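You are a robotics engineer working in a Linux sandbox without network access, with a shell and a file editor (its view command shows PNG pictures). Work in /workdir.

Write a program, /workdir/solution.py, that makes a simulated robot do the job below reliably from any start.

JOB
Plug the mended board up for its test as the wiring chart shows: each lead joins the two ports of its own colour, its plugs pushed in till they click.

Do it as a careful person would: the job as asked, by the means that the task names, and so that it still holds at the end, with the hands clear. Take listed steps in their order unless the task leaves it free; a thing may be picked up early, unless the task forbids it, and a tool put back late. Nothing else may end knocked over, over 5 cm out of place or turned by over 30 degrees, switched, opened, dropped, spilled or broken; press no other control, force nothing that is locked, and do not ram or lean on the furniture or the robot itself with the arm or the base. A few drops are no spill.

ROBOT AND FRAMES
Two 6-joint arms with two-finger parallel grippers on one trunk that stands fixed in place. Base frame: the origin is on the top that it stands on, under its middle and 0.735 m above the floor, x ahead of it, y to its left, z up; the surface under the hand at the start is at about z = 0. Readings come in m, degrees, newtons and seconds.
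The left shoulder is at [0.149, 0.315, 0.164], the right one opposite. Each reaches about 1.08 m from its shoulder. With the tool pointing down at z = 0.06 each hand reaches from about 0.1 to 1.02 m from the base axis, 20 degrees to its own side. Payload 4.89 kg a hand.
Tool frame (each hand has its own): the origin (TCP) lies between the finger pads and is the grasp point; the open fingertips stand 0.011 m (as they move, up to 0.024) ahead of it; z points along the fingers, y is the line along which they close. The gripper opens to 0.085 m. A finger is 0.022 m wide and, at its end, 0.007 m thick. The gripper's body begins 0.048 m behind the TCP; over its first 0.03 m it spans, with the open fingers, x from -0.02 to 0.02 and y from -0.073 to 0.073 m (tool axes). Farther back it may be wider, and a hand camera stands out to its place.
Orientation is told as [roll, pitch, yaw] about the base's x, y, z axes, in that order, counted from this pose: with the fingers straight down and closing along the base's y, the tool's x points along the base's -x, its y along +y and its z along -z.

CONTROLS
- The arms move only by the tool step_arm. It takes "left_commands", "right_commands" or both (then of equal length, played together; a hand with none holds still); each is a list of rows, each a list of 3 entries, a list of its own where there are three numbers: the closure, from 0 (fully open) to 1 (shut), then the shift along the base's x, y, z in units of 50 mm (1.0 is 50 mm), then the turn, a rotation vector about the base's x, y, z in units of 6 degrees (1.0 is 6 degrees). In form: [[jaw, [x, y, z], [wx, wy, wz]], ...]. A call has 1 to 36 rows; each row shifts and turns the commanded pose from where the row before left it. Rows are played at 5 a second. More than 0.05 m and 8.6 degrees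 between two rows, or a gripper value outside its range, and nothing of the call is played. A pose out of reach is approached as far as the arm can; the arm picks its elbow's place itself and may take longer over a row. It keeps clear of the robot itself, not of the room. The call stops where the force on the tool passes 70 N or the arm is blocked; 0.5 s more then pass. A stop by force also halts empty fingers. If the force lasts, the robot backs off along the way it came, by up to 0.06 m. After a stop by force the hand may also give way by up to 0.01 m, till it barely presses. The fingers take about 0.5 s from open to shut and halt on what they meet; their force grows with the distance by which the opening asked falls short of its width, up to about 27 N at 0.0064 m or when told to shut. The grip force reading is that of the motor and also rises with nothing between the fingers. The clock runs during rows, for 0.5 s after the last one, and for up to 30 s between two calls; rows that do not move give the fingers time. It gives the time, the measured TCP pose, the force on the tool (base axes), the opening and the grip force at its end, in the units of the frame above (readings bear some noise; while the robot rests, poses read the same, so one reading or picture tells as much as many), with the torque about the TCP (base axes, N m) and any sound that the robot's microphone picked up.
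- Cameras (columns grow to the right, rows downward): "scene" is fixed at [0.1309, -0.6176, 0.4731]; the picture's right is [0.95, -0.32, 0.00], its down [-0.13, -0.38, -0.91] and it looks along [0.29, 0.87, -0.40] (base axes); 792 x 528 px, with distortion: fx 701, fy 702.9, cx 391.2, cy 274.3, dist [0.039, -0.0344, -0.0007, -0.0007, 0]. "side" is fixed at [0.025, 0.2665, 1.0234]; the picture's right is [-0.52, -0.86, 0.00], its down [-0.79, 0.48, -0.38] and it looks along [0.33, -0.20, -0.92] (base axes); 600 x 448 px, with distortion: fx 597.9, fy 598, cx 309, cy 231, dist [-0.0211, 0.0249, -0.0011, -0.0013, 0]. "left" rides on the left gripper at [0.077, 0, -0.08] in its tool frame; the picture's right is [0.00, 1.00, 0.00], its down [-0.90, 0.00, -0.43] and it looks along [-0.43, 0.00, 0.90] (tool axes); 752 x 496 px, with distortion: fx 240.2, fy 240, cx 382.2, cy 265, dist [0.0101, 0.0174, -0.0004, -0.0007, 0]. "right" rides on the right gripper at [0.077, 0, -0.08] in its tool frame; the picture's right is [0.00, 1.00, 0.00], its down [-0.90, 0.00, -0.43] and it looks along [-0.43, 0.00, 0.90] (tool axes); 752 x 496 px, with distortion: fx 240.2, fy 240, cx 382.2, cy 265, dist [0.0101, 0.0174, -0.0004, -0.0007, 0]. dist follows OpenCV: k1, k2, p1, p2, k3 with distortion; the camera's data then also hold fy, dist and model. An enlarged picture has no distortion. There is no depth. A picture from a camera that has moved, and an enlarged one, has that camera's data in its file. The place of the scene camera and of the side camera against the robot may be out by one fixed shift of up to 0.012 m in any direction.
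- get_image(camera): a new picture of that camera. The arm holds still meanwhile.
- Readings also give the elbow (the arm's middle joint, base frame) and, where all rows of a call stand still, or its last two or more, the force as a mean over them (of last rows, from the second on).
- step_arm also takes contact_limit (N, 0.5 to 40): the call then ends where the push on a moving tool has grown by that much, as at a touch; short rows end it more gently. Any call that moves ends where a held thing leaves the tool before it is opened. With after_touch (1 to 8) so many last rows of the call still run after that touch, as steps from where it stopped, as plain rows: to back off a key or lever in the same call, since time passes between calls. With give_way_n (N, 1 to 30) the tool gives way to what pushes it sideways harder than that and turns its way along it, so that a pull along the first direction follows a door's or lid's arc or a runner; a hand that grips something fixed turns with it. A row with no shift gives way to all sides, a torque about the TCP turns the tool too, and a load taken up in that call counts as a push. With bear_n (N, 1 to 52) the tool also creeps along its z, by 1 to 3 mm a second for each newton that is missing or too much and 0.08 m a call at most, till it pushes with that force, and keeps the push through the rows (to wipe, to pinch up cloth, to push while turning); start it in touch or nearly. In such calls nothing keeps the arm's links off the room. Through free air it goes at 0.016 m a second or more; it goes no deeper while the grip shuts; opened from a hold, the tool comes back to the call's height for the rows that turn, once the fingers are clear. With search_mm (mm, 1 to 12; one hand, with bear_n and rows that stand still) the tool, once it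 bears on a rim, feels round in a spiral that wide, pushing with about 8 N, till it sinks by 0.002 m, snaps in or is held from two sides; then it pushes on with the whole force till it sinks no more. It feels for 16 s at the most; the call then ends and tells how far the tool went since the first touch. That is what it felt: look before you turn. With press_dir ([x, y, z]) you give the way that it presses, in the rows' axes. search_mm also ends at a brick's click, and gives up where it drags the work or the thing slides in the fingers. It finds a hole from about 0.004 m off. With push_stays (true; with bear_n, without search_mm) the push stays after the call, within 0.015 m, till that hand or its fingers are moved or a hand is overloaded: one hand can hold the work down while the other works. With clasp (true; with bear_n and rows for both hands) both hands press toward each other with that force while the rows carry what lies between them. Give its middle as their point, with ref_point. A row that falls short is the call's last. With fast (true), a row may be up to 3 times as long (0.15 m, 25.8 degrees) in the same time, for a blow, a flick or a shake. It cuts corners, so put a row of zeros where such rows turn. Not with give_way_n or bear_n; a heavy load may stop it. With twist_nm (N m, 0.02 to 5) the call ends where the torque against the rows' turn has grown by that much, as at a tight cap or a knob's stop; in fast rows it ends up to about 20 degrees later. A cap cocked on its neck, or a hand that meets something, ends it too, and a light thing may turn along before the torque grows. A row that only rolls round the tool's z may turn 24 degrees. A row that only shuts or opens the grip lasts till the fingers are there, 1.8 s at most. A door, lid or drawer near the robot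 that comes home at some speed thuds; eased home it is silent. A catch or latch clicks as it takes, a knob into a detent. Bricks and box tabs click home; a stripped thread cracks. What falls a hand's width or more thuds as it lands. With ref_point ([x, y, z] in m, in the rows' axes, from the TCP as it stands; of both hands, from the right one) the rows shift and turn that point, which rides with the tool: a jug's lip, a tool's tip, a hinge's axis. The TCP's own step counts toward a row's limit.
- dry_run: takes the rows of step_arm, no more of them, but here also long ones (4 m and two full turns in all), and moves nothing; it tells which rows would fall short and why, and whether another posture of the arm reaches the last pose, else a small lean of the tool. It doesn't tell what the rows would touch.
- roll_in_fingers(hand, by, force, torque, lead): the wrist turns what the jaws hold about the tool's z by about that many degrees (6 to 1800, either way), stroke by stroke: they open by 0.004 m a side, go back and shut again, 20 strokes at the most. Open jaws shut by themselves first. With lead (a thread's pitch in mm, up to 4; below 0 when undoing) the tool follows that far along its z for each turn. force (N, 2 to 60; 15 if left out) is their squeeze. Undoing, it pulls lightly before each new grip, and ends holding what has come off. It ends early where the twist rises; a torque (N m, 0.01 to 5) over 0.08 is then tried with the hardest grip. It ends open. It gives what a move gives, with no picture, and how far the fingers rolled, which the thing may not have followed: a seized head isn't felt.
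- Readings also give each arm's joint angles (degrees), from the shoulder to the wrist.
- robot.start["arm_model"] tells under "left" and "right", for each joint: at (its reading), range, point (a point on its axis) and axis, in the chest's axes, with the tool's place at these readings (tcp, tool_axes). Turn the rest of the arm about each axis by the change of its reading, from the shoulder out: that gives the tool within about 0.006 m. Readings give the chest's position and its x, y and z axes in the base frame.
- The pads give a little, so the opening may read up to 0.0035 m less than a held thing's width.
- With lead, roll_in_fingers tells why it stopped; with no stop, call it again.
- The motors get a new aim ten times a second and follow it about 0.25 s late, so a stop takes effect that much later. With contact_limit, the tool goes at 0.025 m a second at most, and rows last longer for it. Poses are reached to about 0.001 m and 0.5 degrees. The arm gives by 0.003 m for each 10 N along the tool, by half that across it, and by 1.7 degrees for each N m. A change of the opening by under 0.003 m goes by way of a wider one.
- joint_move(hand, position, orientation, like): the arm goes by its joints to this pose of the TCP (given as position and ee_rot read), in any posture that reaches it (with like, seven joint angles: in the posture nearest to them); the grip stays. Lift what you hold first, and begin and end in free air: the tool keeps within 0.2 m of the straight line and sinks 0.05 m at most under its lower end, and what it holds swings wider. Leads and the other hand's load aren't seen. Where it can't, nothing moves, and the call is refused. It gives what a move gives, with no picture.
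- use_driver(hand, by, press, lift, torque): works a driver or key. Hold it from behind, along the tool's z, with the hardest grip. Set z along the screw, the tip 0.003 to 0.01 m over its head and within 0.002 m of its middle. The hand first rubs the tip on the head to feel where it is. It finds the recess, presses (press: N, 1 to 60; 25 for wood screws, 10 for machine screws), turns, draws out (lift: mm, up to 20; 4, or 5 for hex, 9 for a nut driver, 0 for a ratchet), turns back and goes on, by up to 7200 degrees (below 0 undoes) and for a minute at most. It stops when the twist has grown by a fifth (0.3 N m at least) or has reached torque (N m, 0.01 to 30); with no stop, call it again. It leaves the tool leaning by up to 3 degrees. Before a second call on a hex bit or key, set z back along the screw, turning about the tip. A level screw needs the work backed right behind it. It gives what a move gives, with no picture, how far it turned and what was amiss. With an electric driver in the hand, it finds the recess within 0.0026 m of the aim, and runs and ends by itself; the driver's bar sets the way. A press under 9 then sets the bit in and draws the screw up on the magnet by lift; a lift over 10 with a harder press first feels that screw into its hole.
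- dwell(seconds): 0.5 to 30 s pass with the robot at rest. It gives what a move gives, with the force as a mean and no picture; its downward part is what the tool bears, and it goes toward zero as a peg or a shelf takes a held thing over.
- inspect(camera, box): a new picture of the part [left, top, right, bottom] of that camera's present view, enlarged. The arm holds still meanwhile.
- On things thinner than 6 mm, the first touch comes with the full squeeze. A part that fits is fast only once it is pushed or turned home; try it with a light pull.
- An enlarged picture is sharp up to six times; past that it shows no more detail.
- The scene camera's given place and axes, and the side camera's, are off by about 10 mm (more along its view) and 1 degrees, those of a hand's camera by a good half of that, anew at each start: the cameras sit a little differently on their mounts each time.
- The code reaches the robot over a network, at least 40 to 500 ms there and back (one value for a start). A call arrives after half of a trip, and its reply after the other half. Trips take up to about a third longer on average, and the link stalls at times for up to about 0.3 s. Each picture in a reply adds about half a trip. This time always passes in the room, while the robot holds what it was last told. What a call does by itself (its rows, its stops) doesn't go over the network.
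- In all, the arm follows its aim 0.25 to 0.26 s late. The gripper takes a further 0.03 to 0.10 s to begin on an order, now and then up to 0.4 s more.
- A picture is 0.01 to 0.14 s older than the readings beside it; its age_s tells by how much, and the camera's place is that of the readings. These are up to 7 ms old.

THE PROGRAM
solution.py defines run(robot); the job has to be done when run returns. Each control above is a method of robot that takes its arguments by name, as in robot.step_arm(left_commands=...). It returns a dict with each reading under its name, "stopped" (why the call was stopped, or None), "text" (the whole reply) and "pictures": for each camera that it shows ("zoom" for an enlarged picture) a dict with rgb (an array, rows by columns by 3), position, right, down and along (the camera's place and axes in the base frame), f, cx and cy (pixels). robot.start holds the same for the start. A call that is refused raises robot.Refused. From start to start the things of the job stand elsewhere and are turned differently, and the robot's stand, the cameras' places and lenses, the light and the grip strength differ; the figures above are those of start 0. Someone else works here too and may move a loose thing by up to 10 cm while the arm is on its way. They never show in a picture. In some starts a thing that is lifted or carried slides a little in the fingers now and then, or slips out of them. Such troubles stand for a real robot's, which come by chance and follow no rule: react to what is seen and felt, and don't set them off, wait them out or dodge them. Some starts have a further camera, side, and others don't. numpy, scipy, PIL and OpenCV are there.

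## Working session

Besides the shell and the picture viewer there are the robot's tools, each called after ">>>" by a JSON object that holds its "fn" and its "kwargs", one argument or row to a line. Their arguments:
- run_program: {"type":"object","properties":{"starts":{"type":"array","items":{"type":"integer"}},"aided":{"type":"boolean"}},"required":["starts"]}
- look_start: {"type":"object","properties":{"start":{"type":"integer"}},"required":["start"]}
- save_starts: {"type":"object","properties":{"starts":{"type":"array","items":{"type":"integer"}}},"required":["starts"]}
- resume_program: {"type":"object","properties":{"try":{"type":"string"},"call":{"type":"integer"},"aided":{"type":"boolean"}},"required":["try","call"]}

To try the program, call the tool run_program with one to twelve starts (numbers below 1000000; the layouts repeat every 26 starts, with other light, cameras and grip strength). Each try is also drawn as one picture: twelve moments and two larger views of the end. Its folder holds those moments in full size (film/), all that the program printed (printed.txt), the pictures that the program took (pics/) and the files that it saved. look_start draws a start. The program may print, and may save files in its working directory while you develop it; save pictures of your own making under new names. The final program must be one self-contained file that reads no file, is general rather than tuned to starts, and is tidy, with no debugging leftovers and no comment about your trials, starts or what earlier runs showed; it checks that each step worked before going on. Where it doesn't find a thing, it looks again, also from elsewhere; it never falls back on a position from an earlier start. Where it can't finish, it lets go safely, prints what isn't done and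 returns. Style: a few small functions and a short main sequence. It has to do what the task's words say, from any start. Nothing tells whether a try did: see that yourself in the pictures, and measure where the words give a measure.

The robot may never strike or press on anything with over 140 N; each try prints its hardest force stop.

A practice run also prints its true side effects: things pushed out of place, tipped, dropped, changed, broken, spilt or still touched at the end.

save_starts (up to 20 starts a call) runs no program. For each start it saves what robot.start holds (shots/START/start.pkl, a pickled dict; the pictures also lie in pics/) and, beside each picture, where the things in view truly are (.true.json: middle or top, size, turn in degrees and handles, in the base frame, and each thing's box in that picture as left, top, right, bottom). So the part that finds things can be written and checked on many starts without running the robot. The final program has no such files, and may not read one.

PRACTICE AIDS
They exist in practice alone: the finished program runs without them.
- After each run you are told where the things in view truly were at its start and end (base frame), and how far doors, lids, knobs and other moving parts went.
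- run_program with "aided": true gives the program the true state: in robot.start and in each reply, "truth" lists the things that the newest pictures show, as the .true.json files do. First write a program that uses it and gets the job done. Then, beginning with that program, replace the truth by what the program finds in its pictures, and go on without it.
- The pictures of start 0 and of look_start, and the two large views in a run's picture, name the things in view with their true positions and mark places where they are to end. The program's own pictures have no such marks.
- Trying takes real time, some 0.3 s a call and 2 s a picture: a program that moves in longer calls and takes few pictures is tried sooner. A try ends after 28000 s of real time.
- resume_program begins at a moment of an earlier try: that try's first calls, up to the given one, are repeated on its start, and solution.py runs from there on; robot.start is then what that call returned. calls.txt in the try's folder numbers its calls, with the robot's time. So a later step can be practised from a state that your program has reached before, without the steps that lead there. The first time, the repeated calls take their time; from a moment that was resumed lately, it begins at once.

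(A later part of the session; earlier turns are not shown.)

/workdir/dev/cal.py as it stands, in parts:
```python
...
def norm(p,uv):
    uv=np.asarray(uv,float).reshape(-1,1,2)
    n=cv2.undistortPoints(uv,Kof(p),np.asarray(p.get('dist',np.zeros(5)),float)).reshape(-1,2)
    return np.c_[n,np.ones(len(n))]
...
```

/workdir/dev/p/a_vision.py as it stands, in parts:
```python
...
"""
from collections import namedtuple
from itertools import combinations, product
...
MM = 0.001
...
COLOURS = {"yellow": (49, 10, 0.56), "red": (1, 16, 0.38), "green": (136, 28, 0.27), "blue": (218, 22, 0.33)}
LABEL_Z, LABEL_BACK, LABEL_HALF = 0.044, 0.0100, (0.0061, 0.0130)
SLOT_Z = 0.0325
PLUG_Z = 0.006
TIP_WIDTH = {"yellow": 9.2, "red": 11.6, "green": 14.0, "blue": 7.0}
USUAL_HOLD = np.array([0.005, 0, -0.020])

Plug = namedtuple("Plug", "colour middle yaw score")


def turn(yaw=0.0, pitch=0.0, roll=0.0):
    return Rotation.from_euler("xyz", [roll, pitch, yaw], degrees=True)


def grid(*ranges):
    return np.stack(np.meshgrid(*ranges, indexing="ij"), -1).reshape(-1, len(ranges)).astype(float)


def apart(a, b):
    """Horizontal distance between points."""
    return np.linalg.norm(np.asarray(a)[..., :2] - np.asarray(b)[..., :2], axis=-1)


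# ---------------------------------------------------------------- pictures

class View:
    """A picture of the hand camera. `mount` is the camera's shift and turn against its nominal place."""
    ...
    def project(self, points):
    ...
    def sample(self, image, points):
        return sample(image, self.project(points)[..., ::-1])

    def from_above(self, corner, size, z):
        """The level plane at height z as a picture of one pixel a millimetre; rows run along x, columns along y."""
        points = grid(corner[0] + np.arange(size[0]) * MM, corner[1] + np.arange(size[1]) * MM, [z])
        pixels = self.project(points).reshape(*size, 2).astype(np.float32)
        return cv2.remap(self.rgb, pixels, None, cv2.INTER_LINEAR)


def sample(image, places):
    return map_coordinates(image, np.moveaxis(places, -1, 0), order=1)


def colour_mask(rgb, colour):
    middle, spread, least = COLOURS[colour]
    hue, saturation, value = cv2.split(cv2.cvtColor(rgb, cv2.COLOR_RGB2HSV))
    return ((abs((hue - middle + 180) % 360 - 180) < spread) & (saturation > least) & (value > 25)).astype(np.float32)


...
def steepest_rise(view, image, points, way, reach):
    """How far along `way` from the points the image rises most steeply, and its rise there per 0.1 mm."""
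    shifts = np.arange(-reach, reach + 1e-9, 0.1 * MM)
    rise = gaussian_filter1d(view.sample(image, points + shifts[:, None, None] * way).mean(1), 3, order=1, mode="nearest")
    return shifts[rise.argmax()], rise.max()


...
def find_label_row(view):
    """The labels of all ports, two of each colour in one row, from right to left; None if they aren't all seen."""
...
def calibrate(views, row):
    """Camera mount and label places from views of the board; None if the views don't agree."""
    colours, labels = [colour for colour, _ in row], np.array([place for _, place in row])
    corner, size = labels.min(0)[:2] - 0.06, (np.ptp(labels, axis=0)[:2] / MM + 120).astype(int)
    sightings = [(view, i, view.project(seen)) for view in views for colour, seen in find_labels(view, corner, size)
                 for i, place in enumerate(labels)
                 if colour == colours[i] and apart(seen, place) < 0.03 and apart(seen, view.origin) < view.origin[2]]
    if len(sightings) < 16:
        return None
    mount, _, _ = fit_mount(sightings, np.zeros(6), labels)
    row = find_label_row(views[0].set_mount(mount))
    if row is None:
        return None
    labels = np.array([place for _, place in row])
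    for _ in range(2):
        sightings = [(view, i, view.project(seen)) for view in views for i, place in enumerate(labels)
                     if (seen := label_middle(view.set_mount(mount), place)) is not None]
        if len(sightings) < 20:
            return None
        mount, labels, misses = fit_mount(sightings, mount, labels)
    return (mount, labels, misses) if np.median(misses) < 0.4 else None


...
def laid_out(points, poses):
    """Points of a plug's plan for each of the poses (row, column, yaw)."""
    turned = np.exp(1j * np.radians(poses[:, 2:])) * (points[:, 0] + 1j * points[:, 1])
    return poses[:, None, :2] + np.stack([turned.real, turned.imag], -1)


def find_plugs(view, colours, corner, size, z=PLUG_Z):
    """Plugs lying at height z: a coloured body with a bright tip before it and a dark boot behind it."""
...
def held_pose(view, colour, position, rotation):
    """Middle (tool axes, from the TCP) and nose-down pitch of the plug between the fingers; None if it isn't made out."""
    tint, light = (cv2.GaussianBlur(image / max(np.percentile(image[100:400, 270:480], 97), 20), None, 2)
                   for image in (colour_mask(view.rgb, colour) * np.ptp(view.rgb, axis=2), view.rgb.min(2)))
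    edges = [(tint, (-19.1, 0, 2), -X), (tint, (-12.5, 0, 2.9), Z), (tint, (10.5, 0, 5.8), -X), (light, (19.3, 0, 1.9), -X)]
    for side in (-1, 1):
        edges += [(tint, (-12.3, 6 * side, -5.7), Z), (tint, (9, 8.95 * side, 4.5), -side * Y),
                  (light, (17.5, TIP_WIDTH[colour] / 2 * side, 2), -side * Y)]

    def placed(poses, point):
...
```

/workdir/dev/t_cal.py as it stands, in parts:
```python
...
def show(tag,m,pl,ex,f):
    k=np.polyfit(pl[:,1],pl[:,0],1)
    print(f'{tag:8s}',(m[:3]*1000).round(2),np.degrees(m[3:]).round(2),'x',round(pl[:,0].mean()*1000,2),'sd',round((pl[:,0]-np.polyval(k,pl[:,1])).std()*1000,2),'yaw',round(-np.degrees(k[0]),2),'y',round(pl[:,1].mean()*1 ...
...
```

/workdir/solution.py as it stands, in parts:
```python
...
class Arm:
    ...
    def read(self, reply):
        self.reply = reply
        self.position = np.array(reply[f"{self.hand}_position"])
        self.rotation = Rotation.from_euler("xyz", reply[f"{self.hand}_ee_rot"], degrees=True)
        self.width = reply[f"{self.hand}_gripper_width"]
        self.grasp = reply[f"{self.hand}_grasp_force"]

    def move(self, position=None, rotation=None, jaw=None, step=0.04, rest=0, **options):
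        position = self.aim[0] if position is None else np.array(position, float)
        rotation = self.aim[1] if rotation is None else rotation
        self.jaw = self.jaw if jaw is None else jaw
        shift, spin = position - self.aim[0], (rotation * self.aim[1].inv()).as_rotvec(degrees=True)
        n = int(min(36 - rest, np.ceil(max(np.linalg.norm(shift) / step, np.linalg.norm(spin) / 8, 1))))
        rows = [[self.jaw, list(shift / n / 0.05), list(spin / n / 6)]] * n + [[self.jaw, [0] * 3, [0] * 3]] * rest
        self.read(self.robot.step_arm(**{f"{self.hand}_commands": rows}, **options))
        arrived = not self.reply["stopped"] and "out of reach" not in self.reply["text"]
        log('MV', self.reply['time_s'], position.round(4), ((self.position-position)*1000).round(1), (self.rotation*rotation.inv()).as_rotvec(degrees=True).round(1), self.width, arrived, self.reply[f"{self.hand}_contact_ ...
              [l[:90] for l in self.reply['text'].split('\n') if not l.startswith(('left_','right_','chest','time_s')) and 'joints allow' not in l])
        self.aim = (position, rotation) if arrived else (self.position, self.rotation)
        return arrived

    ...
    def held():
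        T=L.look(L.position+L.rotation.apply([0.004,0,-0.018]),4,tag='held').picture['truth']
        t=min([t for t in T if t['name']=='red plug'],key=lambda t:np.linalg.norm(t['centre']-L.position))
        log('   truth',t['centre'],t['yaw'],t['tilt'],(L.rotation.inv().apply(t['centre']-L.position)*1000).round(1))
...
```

View /workdir/dev/m1.png

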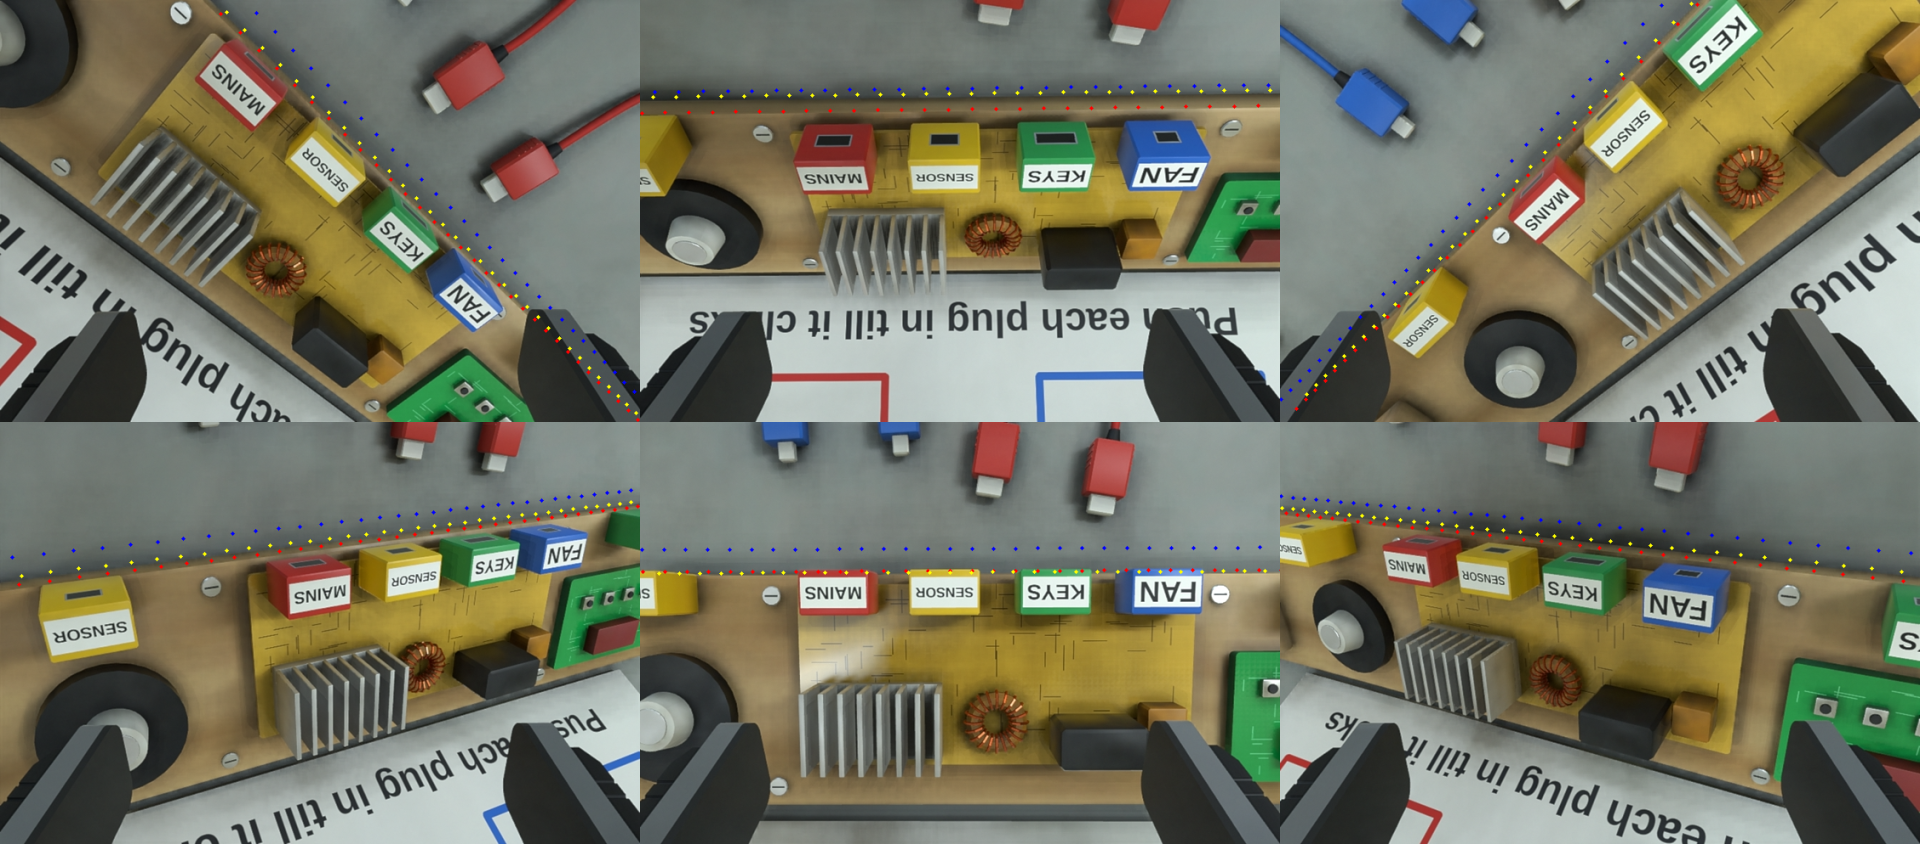

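```bash
cd /workdir && cat > dev/p/b_work.py <<'E'


def plug_stands_out(view, port):
    """How far the rear of the plug in this port stands out from where it is when home; None if no plug is seen."""
    tint = colour_mask(view.rgb, port.colour) * np.ptp(view.rgb, axis=2)
    tint = cv2.GaussianBlur(tint / max(np.percentile(tint, 99), 20), None, 2)
    corners = port.seat + turn(port.yaw).apply(grid([-12.4], [-7, -6, 6, 7], [-5.8])) * MM
    shift, rise = steepest_rise(view, tint, corners - 3 * MM * port.inward, port.inward, 7 * MM)
    body = view.sample(tint, port.seat + turn(port.yaw).apply(grid([-10, -7, -4], [-6, 0, 6], [6])) * MM)
    return 3 * MM - shift if rise > 0.01 and np.median(body) > 0.3 else None


# ---------------------------------------------------------------- the arm

class Arm:
    """One arm. Its angles are the tool's yaw, pitch and roll; `aim` is the pose last commanded."""

    def __init__(self, robot, hand):
        self.robot, self.hand = robot, hand
        self.base = np.array(robot.start["arm_model"][hand]["point"][0])
        self.jaw, self.mount, self.wide = 0.0, np.zeros(6), None
        self.read(robot.start)

    def read(self, reply):
        self.text, self.width = reply["text"], reply[f"{self.hand}_gripper_width"]
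        self.position = np.array(reply[f"{self.hand}_position"])
        self.angles = np.array(reply[f"{self.hand}_ee_rot"])[::-1]
        self.aim = self.position, self.angles

    def play(self, rows, **options):
        reply = self.robot.step_arm(**{f"{self.hand}_commands": rows}, **options)
        self.read(reply)
        return not reply["stopped"] and "out of reach" not in self.text

    def off_base(self, points, least=BASE_ROOM):
        """The points, pushed outward where they are too near the arm's own base."""
        outward = (points - self.base) * (X + Y)
        return points + outward * np.maximum(least / apart(points, self.base) - 1, 0)[..., None]

    def rows_to(self, position, angles, step):
        start, old = self.aim
        count = 2 + int(max(np.linalg.norm(position - start) / step, np.linalg.norm(angles - old) / 7))
        least = np.linspace(*np.minimum(apart([start, position], self.base), BASE_ROOM), count)
        points = self.off_base(np.linspace(start, position, count), least)
        turns = Rotation.from_euler("xyz", np.linspace(old, angles, count)[:, ::-1], degrees=True)
        spins = (turns[1:] * turns[:-1].inv()).as_rotvec(degrees=True)
        return [[self.jaw, list(shift / 0.05), list(spin / 6)] for shift, spin in zip(np.diff(points, axis=0), spins)]

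    def still(self, count):
        return [[self.jaw, [0, 0, 0], [0, 0, 0]]] * count

    def move(self, position, angles=None, step=0.035, rest=0, **options):
        """Moves the tool to a pose; tells whether it got there."""
        goal = np.array(position, float), np.array(self.aim[1] if angles is None else angles, float)
        rows = self.rows_to(*goal, step) + self.still(rest)
        arrived = all(self.play(rows[first:first + 36], **options) for first in range(0, len(rows), 36))
        if arrived and np.linalg.norm(self.position - goal[0]) < 8 * MM:
            self.aim = goal
        return self.aim is goal

    def lift(self, height):
        return self.move(self.aim[0] + max(height - self.aim[0][2], 0) * Z, step=0.02)

    def open_to(self, width):
        self.jaw = 1 - width / FULL_OPENING
        return self.move(*self.aim, rest=2)

    def reaches(self, position, angles):
        rows = self.rows_to(position, np.array(angles, float), 0.1)
        return "every row is in reach" in self.robot.dry_run(**{f"{self.hand}_commands": rows})["text"]

    def holds_plug(self):
        return self.jaw == 1 and "left the tool" not in self.text and 0.0165 < self.width < 0.0198

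    def look(self):
        view = View(self.robot.get_image(camera=self.hand)["pictures"][self.hand], self.mount)
        self.wide = view, self.position, turn(*self.angles)
        return view

    def look_at(self, point, zoom):
        """An enlarged picture round a point; the last wide picture tells where in the view that lies."""
        view, position, rotation = self.wide
        pixel = view.project(position + (rotation * turn(*self.angles).inv()).apply(point - self.position))
        size = np.array(view.rgb.shape[1::-1])
        half = size / zoom / 2
        middle = np.clip(pixel, half, size - half)
        box = np.r_[middle - half, middle + half].round().astype(int).tolist()
        return View(self.robot.inspect(camera=self.hand, box=box)["pictures"]["zoom"], self.mount)


# ---------------------------------------------------------------- the board and the table before it

class Port:
    """`seat` is where the middle of a plug is when it is home."""

    def __init__(self, colour, label, yaw):
        self.colour, self.yaw, self.inward, self.plugged = colour, yaw, turn(yaw).apply(X), False
        self.seat = np.r_[label[:2], SLOT_Z] - (LABEL_BACK + PLUG_NOSE) * self.inward


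class Board:
    """The row of ports. Places are told by their depth before the ports' faces and their side from the row's middle."""

    def __init__(self, colours, labels):
        along = labels[-1] - labels[0]
        self.yaw = np.degrees(np.arctan2(-along[0], along[1]))
        self.origin = labels.mean(0) * (X + Y) - turn(self.yaw).apply(LABEL_BACK * X)
        self.ports = sorted((Port(colour, label, self.yaw) for colour, label in zip(colours, labels)),
                            key=lambda port: apart(port.seat, self.origin))

    def point(self, depth, side, z):
        return self.origin + turn(self.yaw).apply([-depth, side, z])

    def place(self, points):
        return (turn(-self.yaw).apply(points - self.origin)[..., :2] * [-1, 1]).T

    def free_ports(self, colour):
        return [port for port in self.ports if port.colour == colour and not port.plugged]

    def under_lead(self, colour, points, margin):
        """Whether the points lie where the lead of this colour will lie when it is plugged in."""
        a, b = (self.place(port.seat)[1] for port in self.ports if port.colour == colour)
        (depth, side), radius = self.place(points), abs(a - b) / 2
        bend = 0.045 + (LEAD_LENGTH - np.pi * radius) / 2
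        return np.hypot(np.maximum(depth - bend, 0), side - (a + b) / 2) < radius + margin

    def before_port(self, port, points, margin):
        depth, side = self.place(points)
        return (abs(side - self.place(port.seat)[1]) < margin) & (depth < 0.08 + margin)


def find_board(arm):
    """Finds the ports, and from views of them on all sides the camera's true mount; None if that fails."""
    for overview in OVERVIEWS:
        arm.move(overview, (0, 0, 0), rest=2)
        views = [arm.look()]
        row = find_label_row(views[0])
        if row is None:
            continue
        middle = np.mean([place for _, place in row], 0) - LABEL_BACK * X
        for side, *angles in BOARD_VIEWS:
            arm.move(middle + side * Y + turn(*angles).apply([0.005, 0, 0.11]), angles, rest=2)
            views.append(arm.look())
        if found := calibrate(views, row):
            arm.mount, labels = found
            return Board([colour for colour, _ in row], labels)
    return None


def survey(arm, board, first):
    """The loose plugs, and a view of the table. Looks from further places while one is missing."""
    corner, size, seen = np.array([0.05, board.origin[1] - 0.45]), (int((board.origin[0] - 0.02) / MM), 900), []
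    for depth, side, z in np.roll(LOOKOUTS, -first, axis=0):
        arm.move(arm.off_base(board.point(depth, side, z)), (0, 10, 0), rest=2)
        view, plugs = arm.look(), []
        seen += find_plugs(view, [colour for colour in COLOURS if board.free_ports(colour)], corner, size)
        for plug in sorted(seen, key=lambda plug: -plug.score):
            same = [other for other in plugs if other.colour == plug.colour]
            if (board.place(plug.middle)[0] > 0.011 and len(same) < len(board.free_ports(plug.colour))
                    and all(apart(plug.middle, other.middle) > 0.016 for other in same)):
                plugs.append(plug)
        if sum(plug.score > 0.9 for plug in plugs) == sum(not port.plugged for port in board.ports):
            break
    return plugs, view


def clutter(view, corner, size):
    """Plugs and leads on the table, as a picture from above."""
    top = view.from_above(corner, size, 4 * MM)
    return np.max([colour_mask(top, colour) for colour in COLOURS], 0)


def free_spot(arm, board, view, plugs, plug):
    """The nearest place for a plug that is clear, in easy reach and not under a lead that is to be laid before its own."""
    spots = np.array([board.point(*place, PLUG_Z) for place in grid(np.arange(0.05, 0.27, 0.01), np.arange(-0.3, 0.31, 0.01))])
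    corner = spots.min(0)[:2] - 0.04
    crowded = cv2.GaussianBlur(clutter(view, corner, (np.ptp(spots, axis=0)[:2] / MM + 80).astype(int)), None, 14)
    bad = [apart(spots, arm.base) < BASE_ROOM + 0.015, apart(spots, np.zeros(2)) < TRUNK_ROOM]
    bad += [apart(spots, other.middle) < 0.05 for other in plugs]
    for colour in list(COLOURS)[:list(COLOURS).index(plug.colour)]:
        bad += [board.under_lead(colour, spots, 0.045)] * len(board.free_ports(colour))
    for port in board.ports:
        if port.colour == plug.colour:
            bad += [apart(spots, port.seat) > LEAD_LENGTH - 0.05] * 3 if port.plugged else [board.before_port(port, spots, 0.05)]
    return spots[np.argmin(np.sum(bad, 0) + apart(spots, plug.middle) + sample(crowded, (spots[:, :2] - corner) / MM))]


def next_step(arm, board, plugs, handled):
    """The plug to take next with its port, or with None if it is only to be moved aside; None if nothing can be done."""
    for colour in sorted(COLOURS, key=lambda colour: handled[colour] // 8):
        ports, own = board.free_ports(colour), [plug for plug in plugs if plug.colour == colour]
        if ports and own and handled[colour] < 16:
            own.sort(key=lambda plug: apart(plug.middle, ports[0].seat))
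            in_way = [plug for plug in plugs if list(COLOURS).index(plug.colour) > list(COLOURS).index(colour)
                      and board.under_lead(colour, plug.middle, 0.03)]
            in_way += [plug for plug in own[1:]
                       if board.before_port(ports[0], plug.middle, 0.035) or apart(plug.middle, arm.base) < BASE_ROOM]
            in_way = [plug for plug in in_way if handled[plug.colour] < 6]
            if in_way:
                return max(in_way, key=lambda plug: board.place(plug.middle)[0]), None
            return own[0], ports[0]
    return None


# ---------------------------------------------------------------- handling a plug

def choose_grip(view, board, plug, failed):
    """The grip whose fingers come down clearest of the board, other plugs and leads, and unlike those that failed."""
    corner = plug.middle[:2] - 0.05
    things = clutter(view, corner, (100, 100))
    thick = cv2.morphologyEx(things, cv2.MORPH_OPEN, np.ones((8, 8)))

    def cost(grip):
        plan = grid(grip.along + np.arange(-12, 13), grip.side + np.arange(-grip.opening / 2 - 15, grip.opening / 2 + 16))
        plan = plan[abs(plan[:, 1]) > 11.5]
        places = laid_out(plan, np.array([[50, 50, plug.yaw]]))[0]
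        low = abs(plan[:, 1] - grip.side) < grip.opening / 2 + 8
        on_board = board.place(np.c_[corner + places * MM, 0 * low])[0] < MM
        return (ALONG_COST[grip.along] + 2 * abs(grip.side) + 34 - grip.opening + 8 * grip.height
                + sample(things, places[low]).sum() * (0.2 if grip.height else 1)
                + 2 * sample(thick, places).sum() + 5 * on_board.sum()
                + 60 * sum((grip.along == other.along) + (grip.height == other.height) for other in failed))

    return min((Grip(*grip) for grip in product(ALONG_COST, (0, -3, 3), (0, 4), (34, 27))), key=cost)


def choose_pose(arm, plug, grip):
    """The tool's pose for a grip: upright if the arm reaches that, else leaning, turned round or a little askew."""
    for skew, flip, lean in product((0, 25, -25), (0, -np.copysign(180, plug.yaw)), (0, 25, -25)):
        angles = np.array([plug.yaw + flip + skew, lean, 0])
        pads = plug.middle + turn(plug.yaw).apply([grip.along, grip.side, grip.height - 4.7]) * MM
        edge = np.sign(lean) * FINGER_HALF * X
        position = pads + turn(angles[0]).apply(edge - 0.2 * edge) + turn(*angles).apply(FINGER_LENGTH * Z - edge)
        if abs(angles[0]) < 110 and arm.reaches(position, angles) and arm.reaches(position + 0.05 * Z, angles):
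            return position, angles, flip
    return None


def shut_on(arm, plug, position, angles, opening):
    """Comes down round a plug and shuts the fingers; gives the plug's middle in the tool's axes, or None if stopped short."""
    arm.jaw = 1 - opening / FULL_OPENING
    if not arm.move(position + 0.045 * Z, angles):
        return None
    if not arm.move(position, step=0.01, contact_limit=8):
        if np.linalg.norm(arm.position - position) > 5 * MM:
            return None
        arm.move(arm.position + MM * Z)
    arm.open_to(0)
    return turn(*arm.angles).inv().apply(plug.middle - arm.position) * (X + Z)


def let_go(arm):
    arm.open_to(max(arm.width + 0.009, 0.027))
    arm.lift(arm.position[2] + 0.05)


def take(arm, board, plug, failed):
    """Looks at a loose plug from near by and picks it up; gives the hold, or None with the hand empty."""
    arm.move(arm.off_base(plug.middle + [0.06, 0, 0.104]), (0, 0, 0), rest=2)
    view = arm.look_at(plug.middle, 3)
    seen = [other for other in find_plugs(view, [plug.colour], plug.middle[:2] - 0.06, (120, 120))
            if apart(other.middle, plug.middle) < 0.02]
    if not seen:
        return None
    plug = seen[0]
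    grip = choose_grip(view, board, plug, failed)
    failed.append(grip)
    pose = choose_pose(arm, plug, grip)
    if pose is None:
        return None
    position, angles, flip = pose
    offset = shut_on(arm, plug, position, angles, grip.opening * MM)
    if offset is not None and 0.010 < arm.width < 0.0135:
        tip_over(arm)
    elif offset is not None and arm.holds_plug() and arm.lift(CARRY_Z) and arm.holds_plug():
        failed.clear()
        return Hold(offset, flip, angles[1])
    let_go(arm)
    return None


def tip_over(arm):
    """Leans a plug that lay on its narrow side so far that it falls flat when it is let go."""
    arm.lift(CARRY_Z)
    pads = arm.aim[0] * (X + Y) + 0.022 * Z
    angles = arm.aim[1] + [0, 0, 42]
    position = pads + turn(*angles).apply(0.018 * Z)
    arm.move(position + 0.04 * Z, angles)
    arm.move(position, step=0.01, contact_limit=5)


def carry(arm, hold, middle, yaw, **options):
    """Brings the held plug, level, to a place; tells whether it got there and is still held."""
    angles = np.clip(yaw + hold.flip, -100, 100), hold.lean, 0
    options.setdefault("step", 0.02)
    return arm.move(middle - turn(*angles).apply(hold.offset), angles, **options) and arm.holds_plug()


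def lay_down(arm, hold, spot):
    hold = hold._replace(lean=np.clip(hold.lean, -25, 30))
    arm.lift(CARRY_Z)
    if arm.holds_plug() and carry(arm, hold, spot + 0.05 * Z, 0):
        carry(arm, hold, spot + MM * Z, 0, step=0.01, contact_limit=5)
    let_go(arm)


def fits_port(hold):
    """Whether a plug that is held so can be pushed home without the fingers meeting the port."""
    edge = turn(0, hold.lean).apply(np.array([[FINGER_HALF, 0, -FINGER_LENGTH], [FINGER_HALF, 0, -0.006]]) - hold.offset)
    return hold.flip == 0 and -15 < hold.lean < 32 and -0.003 < edge[:, 0].max() < PLUG_NOSE - MM


def measure_hold(arm, colour):
    """The hold as the camera sees it, with the lean that leaves the plug a little nose-up; None if it isn't made out."""
    rotation = turn(*arm.angles)
    view = arm.look_at(arm.position + rotation.apply([0.004, 0, -0.018]), 4)
    offset, pitch, edges = held_pose(view, colour, arm.position, rotation)
    return Hold(offset, 0, -pitch - 2) if edges >= 6 else None


def plug_in(arm, hold, port):
    """Lines the held plug up with the port and feels it in till it clicks. Gives the hold if the plug is still in hand."""
    for _ in range(3):
        if not carry(arm, hold, port.seat - 0.02 * port.inward, port.yaw, rest=1):
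            break
        measured = measure_hold(arm, port.colour)
        hold = measured or hold
        if not (measured and fits_port(hold) and carry(arm, hold, port.seat - 0.0115 * port.inward, port.yaw, rest=1)):
            break
        arm.play(arm.still(3), bear_n=16, search_mm=5, press_dir=list(port.inward))
        short = (port.seat - arm.position - turn(*arm.angles).apply(hold.offset)) @ port.inward
        if "snap" in arm.text and short < 2.5 * MM:
            port.plugged = True
            let_go(arm)
            return None
    return hold


def plug_up(arm, board, handled):
    """Plugs in one plug after another, moving aside those that lie in the way."""
    failed, misses = [], 0
    while not all(port.plugged for port in board.ports):
        plugs, view = survey(arm, board, misses)
        step = next_step(arm, board, plugs, handled)
        if step is None:
            return
        plug, port = step
        handled[plug.colour] += 1
        hold = take(arm, board, plug, failed)
        misses += hold is None
        if hold and port and fits_port(hold) and carry(arm, hold, port.seat - 0.04 * port.inward + 0.022 * Z, port.yaw):
            hold = plug_in(arm, hold, port)
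        if hold:
            lay_down(arm, hold, free_spot(arm, board, view, plugs, plug))


def check_ports(arm, board):
    """Looks at each port from above, pushes home a plug that stands out, and notes which ports are plugged."""
    for port in sorted(board.ports, key=lambda port: port.seat[1]):
        arm.move(port.seat + 0.04 * port.inward + 0.085 * Z, (port.yaw, 0, 0), rest=2)
        out = plug_stands_out(arm.look_at(port.seat, 4), port)
        port.plugged = out is not None and out < 1.5 * MM


def run(robot):
    arm, other = Arm(robot, "left"), Arm(robot, "right")
    other.move(other.position * (X + Y) + PARK[2] * Z)
    other.move(PARK)
    board, handled = find_board(arm), Counter()
    if board is None:
        print("Not done: the ports weren't found, so no lead is plugged in.")
        return
    for _ in range(3):
        plug_up(arm, board, handled)
        check_ports(arm, board)
        if all(port.plugged for port in board.ports):
            break
    arm.move(board.point(*LOOKOUTS[0]), (0, 0, 0))
    undone = [colour for colour in COLOURS if board.free_ports(colour)]
    print(f"Not done: not plugged in at both ends: {', '.join(undone)}." if undone else "All four leads are plugged in.")
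E
python3 - <<'E'
p='/workdir/dev/p/a_vision.py'
s=open(p).read()
s=s.replace("from collections import namedtuple","from collections import Counter, namedtuple")
s=s.replace('''PLUG_Z = 0.006
''','''PLUG_Z, PLUG_NOSE, LEAD_LENGTH = 0.006, 0.011, 0.30
''')
s=s.replace('''USUAL_HOLD = np.array([0.005, 0, -0.020])

Plug = namedtuple("Plug", "colour middle yaw score")
''','''USUAL_HOLD = np.array([0.005, 0, -0.020])
FULL_OPENING, FINGER_HALF, FINGER_LENGTH = 0.085, 0.011, 0.0242
BASE_ROOM, TRUNK_ROOM, CARRY_Z = 0.275, 0.14, 0.076
PARK = np.array([0.35, -0.4, 0.36])

OVERVIEWS = [(0.36, 0.2, 0.25), (0.33, 0.15, 0.33), (0.40, 0.28, 0.30), (0.36, 0.2, 0.25)]
BOARD_VIEWS = [(0, 45, 0, 0), (0, 0, -22, 0), (-0.03, -45, 0, 0), (-0.05, 0, 0, 25), (0, 0, 20, 0), (0.05, 0, 0, -25),
               (0.15, 0, 0, 0), (-0.15, 0, 0, 0)]
LOOKOUTS = [(0.04, 0, 0.27), (0.07, -0.12, 0.22), (0.02, 0.12, 0.22), (0.12, -0.03, 0.25)]
ALONG_COST = {-5: 0, -2: 6, -10: 12, 4: 70, -16: 70}

Plug = namedtuple("Plug", "colour middle yaw score")
Grip = namedtuple("Grip", "along side height opening")
Hold = namedtuple("Hold", "offset flip lean")
''')
s=s.replace("return (mount, labels, misses) if np.median(misses) < 0.4 else None","return (mount, labels) if np.median(misses) < 0.4 else None")
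s=s.replace('''"""Middle (tool axes, from the TCP) and nose-down pitch of the plug between the fingers; None if it isn't made out."""''','''"""Middle (tool axes, from the TCP) and nose-down pitch of the held plug, and how many of its edges bear that out."""''')
open(p,'w').write(s)
E
cat > dev/p/z_hook.py <<'E'


# ================= development hook (not part of the final program)
import pickle, time as _time, traceback
np.set_printoptions(suppress=True, linewidth=200, precision=4)
SHOTS, STATE = [], {"truth": None, "t": 0}
def log(*a): print(*a, file=open('log.txt', 'a'))
def _tp(colour=None):
    return [(t['name'][0], t['centre'], t['yaw'] + 90, t['tilt']) for t in STATE['truth'] or [] if t['name'].endswith(' plug') and (colour is None or t['name'].startswith(colour))]
def _near(colour, p):
    c = _tp(colour)
    return min(c, key=lambda t: np.linalg.norm(np.array(t[1]) - p)) if c else None
class _Robot:
    def __init__(s, r): s.r = r; s.start = r.start; s.Refused = r.Refused; s.n = 0
    def __getattr__(s, k):
        f = getattr(s.r, k)
        def g(**kw):
            o = f(**kw)
            if k in ('get_image', 'inspect'):
                STATE['truth'] = o.get('truth'); STATE['pic'] = list(o['pictures'].values())[0]
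            if k == 'step_arm':
                h = 'left' if 'left_commands' in kw else 'right'; STATE['t'] = o['time_s']
                ex = [l[:110] for l in o['text'].split('\n') if not l.startswith(('left_', 'right_', 'chest', 'time_s', 'truth')) and 'joints allow' not in l]
                log('    mv', o['time_s'], h[0], len(kw[h + '_commands']), np.array(o[h + '_position']), o[h + '_ee_rot'][::-1], o[h + '_gripper_width'], o[h + '_contact_force'], *ex)
            return o
        return g
def _wrap(name, show):
    f = globals()[name]
    def g(*a, **k):
        t = _time.process_time(); o = f(*a, **k); log(f"{name} t={STATE['t']}", show(o, *a), f"[{_time.process_time() - t:.1f}s]"); return o
    globals()[name] = g
def _shot(f):
    def g(arm, *a):
        v = f(arm, *a); import sys
        p = dict(v.picture); p['rgb'] = cv2.imencode('.png', p['rgb'])[1]
        p.update(tag=sys._getframe(1).f_code.co_name, truth=STATE['truth'], tcp=arm.position, rot=turn(*arm.angles).as_matrix(), width=arm.width, mount=arm.mount, t=STATE['t'], cam='left')
        SHOTS.append(p); log(f"  shot {len(SHOTS) - 1} {p['tag']}"); return v
    return g
Arm.look, Arm.look_at = _shot(Arm.look), _shot(Arm.look_at)
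def _p(p): return f"{p.colour[0]}({p.middle[0]:.3f},{p.middle[1]:.3f},{p.yaw:.0f}|{p.score:.2f})"
def _board(o, *a):
    if o: STATE['board'] = o; return f"{o.origin} {o.yaw:.2f} mount {a[0].mount}"
_wrap('find_board', _board)
_wrap('survey', lambda o, *a: ' '.join(map(_p, o[0])))
_wrap('next_step', lambda o, *a: o and f"{_p(o[0])} -> {o[1] and o[1].seat}")
_wrap('choose_grip', lambda o, v, b, p, f: f"{_p(p)} {tuple(o)} true {_near(p.colour, p.middle)}")
_wrap('choose_pose', lambda o, *a: o)
_wrap('take', lambda o, *a: o)
_wrap('free_spot', lambda o, *a: o)
_wrap('tip_over', lambda o, *a: o)
_wrap('held_pose', lambda o, v, c, p, r: f"{(o[0] * 1000).round(1)} {o[1]:.1f} n={o[2]} true {(t := _near(c, p)) and ((r.inv().apply(t[1] - p) * 1000).round(1), t[2:])}")
_wrap('plug_in', lambda o, a, h, p: f"{'OK' if p.plugged else 'FAILED'} {o}")
_wrap('plug_stands_out', lambda o, v, p: f"{p.colour} {o and round(o * 1000, 1)} seat {p.seat} true {_near(p.colour, p.seat)}")
_run = run
def run(robot):
    try: _run(_Robot(robot))
    except Exception: log(traceback.format_exc()); print(traceback.format_exc()[-600:])
    b = STATE.get('board')
    pickle.dump(SHOTS, open('shots.pkl', 'wb'))
    if b: pickle.dump([(p.colour, p.seat, p.yaw) for p in b.ports], open('ports.pkl', 'wb'))
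E
cat > dev/mk.sh <<'E'
#!/bin/sh
cd /workdir
cat dev/p/a_vision.py dev/p/b_work.py > dev/prog.py
if [ "$1" = final ]; then cp dev/prog.py solution.py; else cat dev/prog.py dev/p/z_hook.py > solution.py; fi
python3 -c "import sys; sys.path.insert(0,'.'); import solution" && wc -l dev/prog.py
E
chmod +x dev/mk.sh && dev/mk.sh && python3 - <<'E'
import sys,pickle,time; sys.path.insert(0,'/workdir/dev')
from prog import *
# offline smoke test of planning on saved data
S=pickle.load(open('/workdir/runs/011_start1/shots.pkl','rb'))
V=[View(s,np.zeros(6)) for s in S if s['tag'] in('first','cal')]
row=find_label_row(V[0]); m,l=calibrate(V,row); b=Board([c for c,_ in row],l); print(b.origin,b.yaw,[(p.colour,p.seat.round(4)) for p in b.ports])
class R:
    start=pickle.load(open('/workdir/shots/1/start.pkl','rb'))
arm=Arm(R,'left'); print(arm.rows_to(np.array([.3,.1,.1]),np.array([10,0,0.]),.035)[:2])
arm.move=lambda *a,**k:True
sv=[s for s in S if s['tag']=='survey'][0]; arm.look=lambda:View(sv,m)
t=time.time(); P,v=survey(arm,b,0); print(P,time.time()-t)
st=next_step(arm,b,P,Counter()); print(st); t=time.time(); print(free_spot(arm,b,v,P,st[0]),time.time()-t)
for s in S:
    if s['tag']=='close':
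        g=s['tcp']+s['rot']@[-.05,0,0]; v=View(s,m); F=[p for p in find_plugs(v,COLOURS,g[:2]-.07,(140,140)) if apart(p.middle,g)<.02]
        t=time.time(); print(choose_grip(v,b,F[0],[]),time.time()-t)
arm.reaches=lambda p,a:a[1]>0
print(F[0],choose_pose(arm,F[0],Grip(-5,0,0,34)))
E
```

```text
645 dev/prog.py
[0.43973861 0.17040615 0.        ] 0.021382116066060965 [('yellow', array([0.4287, 0.1485, 0.0325])), ('green', array([0.4287, 0.1924, 0.0325])), ('red', array([0.4287, 0.1045, 0.0325])), ('blue', array([0.4286, 0.2364, 0.0325])), ('green', array([0.4288, 0.3203, 0.0325])), ('yellow', array([0.4287, 0.0205, 0.0325])), ('blue', array([0.4287, 0.4251, 0.0325])), ('red', array([ 0.4289, -0.0845,  0.0325]))]
[[0.0, [np.float64(-0.2816470588235287), np.float64(-0.5571764705882343), np.float64(-0.22635294117647087)], [np.float64(0.0), np.float64(0.0), np.float64(0.09803921568627451)]], [0.0, [np.float64(-0.2816470588235309), np.float64(-0.5571764705882365), np.float64(-0.22635294117647087)], [np.float64(0.0), np.float64(0.0), np.float64(0.09803921568627451)]]]
[Plug(colour='red', middle=array([0.3865    , 0.17015615, 0.006     ]), yaw=np.float64(-9.5), score=np.float32(1.3055806)), Plug(colour='red', middle=array([0.395     , 0.22165615, 0.006     ]), yaw=np.float64(-9.0), score=np.float32(1.2838783)), Plug(colour='blue', middle=array([0.36775   , 0.12640615, 0.006     ]), yaw=np.float64(2.5), score=np.float32(1.2505)), Plug(colour='blue', middle=array([0.37075   , 0.07415615, 0.006     ]), yaw=np.float64(2.0), score=np.float32(1.2094038)), Plug(colour='green', middle=array([0.3225    , 0.36665615, 0.006     ]), yaw=np.float64(22.5), score=np.float32(1.1835222)), Plug(colour='green', middle=array([0.298     , 0.41765615, 0.006     ]), yaw=np.float64(33.5), score=np.float32(1.1678516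)), Plug(colour='yellow', middle=array([ 0.39025   , -0.08134385,  0.006     ]), yaw=np.float64(11.0), score=np.float32(1.1456335)), Plug(colour='yellow', middle=array([ 0.40325   , -0.13259385,  0.006     ]), yaw=np.float64(10.5), score=np.float32(1.1231308))] 1.4997856616973877
(Plug(colour='blue', middle=array([0.36775   , 0.12640615, 0.006     ]), yaw=np.float64(2.5), score=np.float32(1.2505)), None)
[0.25974235 0.16033898 0.006     ] 0.2064213752746582
Grip(along=-5, side=0, height=0, opening=34) 0.04705309867858887
Grip(along=-5, side=0, height=0, opening=34) 0.05175280570983887
Grip(along=-5, side=3, height=0, opening=34) 0.04922151565551758
Plug(colour='red', middle=array([0.38709269, 0.17059557, 0.006     ]), yaw=np.float64(-12.0), score=np.float32(1.3275921)) (array([0.39106199, 0.16975187, 0.02788145]), array([-12.,  25.,   0.]), 0)
```

```bash
cd /workdir && sed -i 's/edge - 0.2 \* edge/edge \/ 2/' dev/p/b_work.py && dev/mk.sh
```

```text
645 dev/prog.py
```

>>> {"fn": "run_program", "kwargs": {
  "starts": [1],
  "aided": true
}}

```text
start 1: the program ran to its end; ended at 391 s after 234 calls; force stops 0; side effects: none; picture: runs/014_start1/film.png
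truly, at the start (base frame, m): blue lead middle [0.271, 0.096, 0.003]; blue plug middle [0.367, 0.126, 0.006], turned -87.0 degrees; blue plug middle [0.37, 0.074, 0.006], turned -87.0 degrees; green lead middle [0.223, 0.346, 0.003]; green plug middle [0.298, 0.414, 0.006], turned -63.0 degrees; green plug middle [0.322, 0.368, 0.006], turned -62.0 degrees; yellow lead middle [0.301, -0.13, 0.003]; yellow plug middle [0.389, -0.081, 0.006], turned -76.0 degrees; yellow plug middle [0.402, -0.132, 0.006], turned -76.0 degrees; red lead middle [0.294, 0.212, 0.003]; red plug middle [0.394, 0.221, 0.006], turned -99.0 degrees; red plug middle [0.386, 0.17, 0.006], turned -99.0 degrees; wiring chart middle [0.649, 0.153, 0.133], turned -90.0 degrees; new copper stator middle [0.46, 0.715, 0.019], turned -90.0 degrees; red scrap tray middle [0.37, 0.595, 0.014], turned -90.0 degrees; blue relay middle [0.375, -0.25, 0.014], turned -90.0 degrees
truly, at the end (base frame, m): blue lead middle [0.359, 0.338, 0.03]; blue plug middle [0.429, 0.236, 0.032], turned -90.0 degrees; blue plug middle [0.429, 0.425, 0.032], turned -90.0 degrees; green lead middle [0.336, 0.256, 0.016]; green plug middle [0.429, 0.32, 0.032], turned -90.0 degrees; green plug middle [0.429, 0.192, 0.032], turned -90.0 degrees; yellow lead middle [0.336, 0.084, 0.016]; yellow plug middle [0.429, 0.148, 0.032], turned -90.0 degrees; yellow plug middle [0.429, 0.02, 0.032], turned -90.0 degrees; red lead middle [0.356, 0.01, 0.03]; red plug middle [0.429, -0.085, 0.033], turned -90.0 degrees; red plug middle [0.429, 0.104, 0.033], turned -89.0 degrees; wiring chart middle [0.649, 0.153, 0.133], turned -90.0 degrees; white block capacitor middle [0.375, -0.32, 0.018], turned -90.0 degrees; finned heat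 sink middle [0.265, -0.305, 0.02], turned -90.0 degrees; blue parts carrier middle [0.32, -0.285, 0.005], turned -90.0 degrees
All four leads are plugged in.
```

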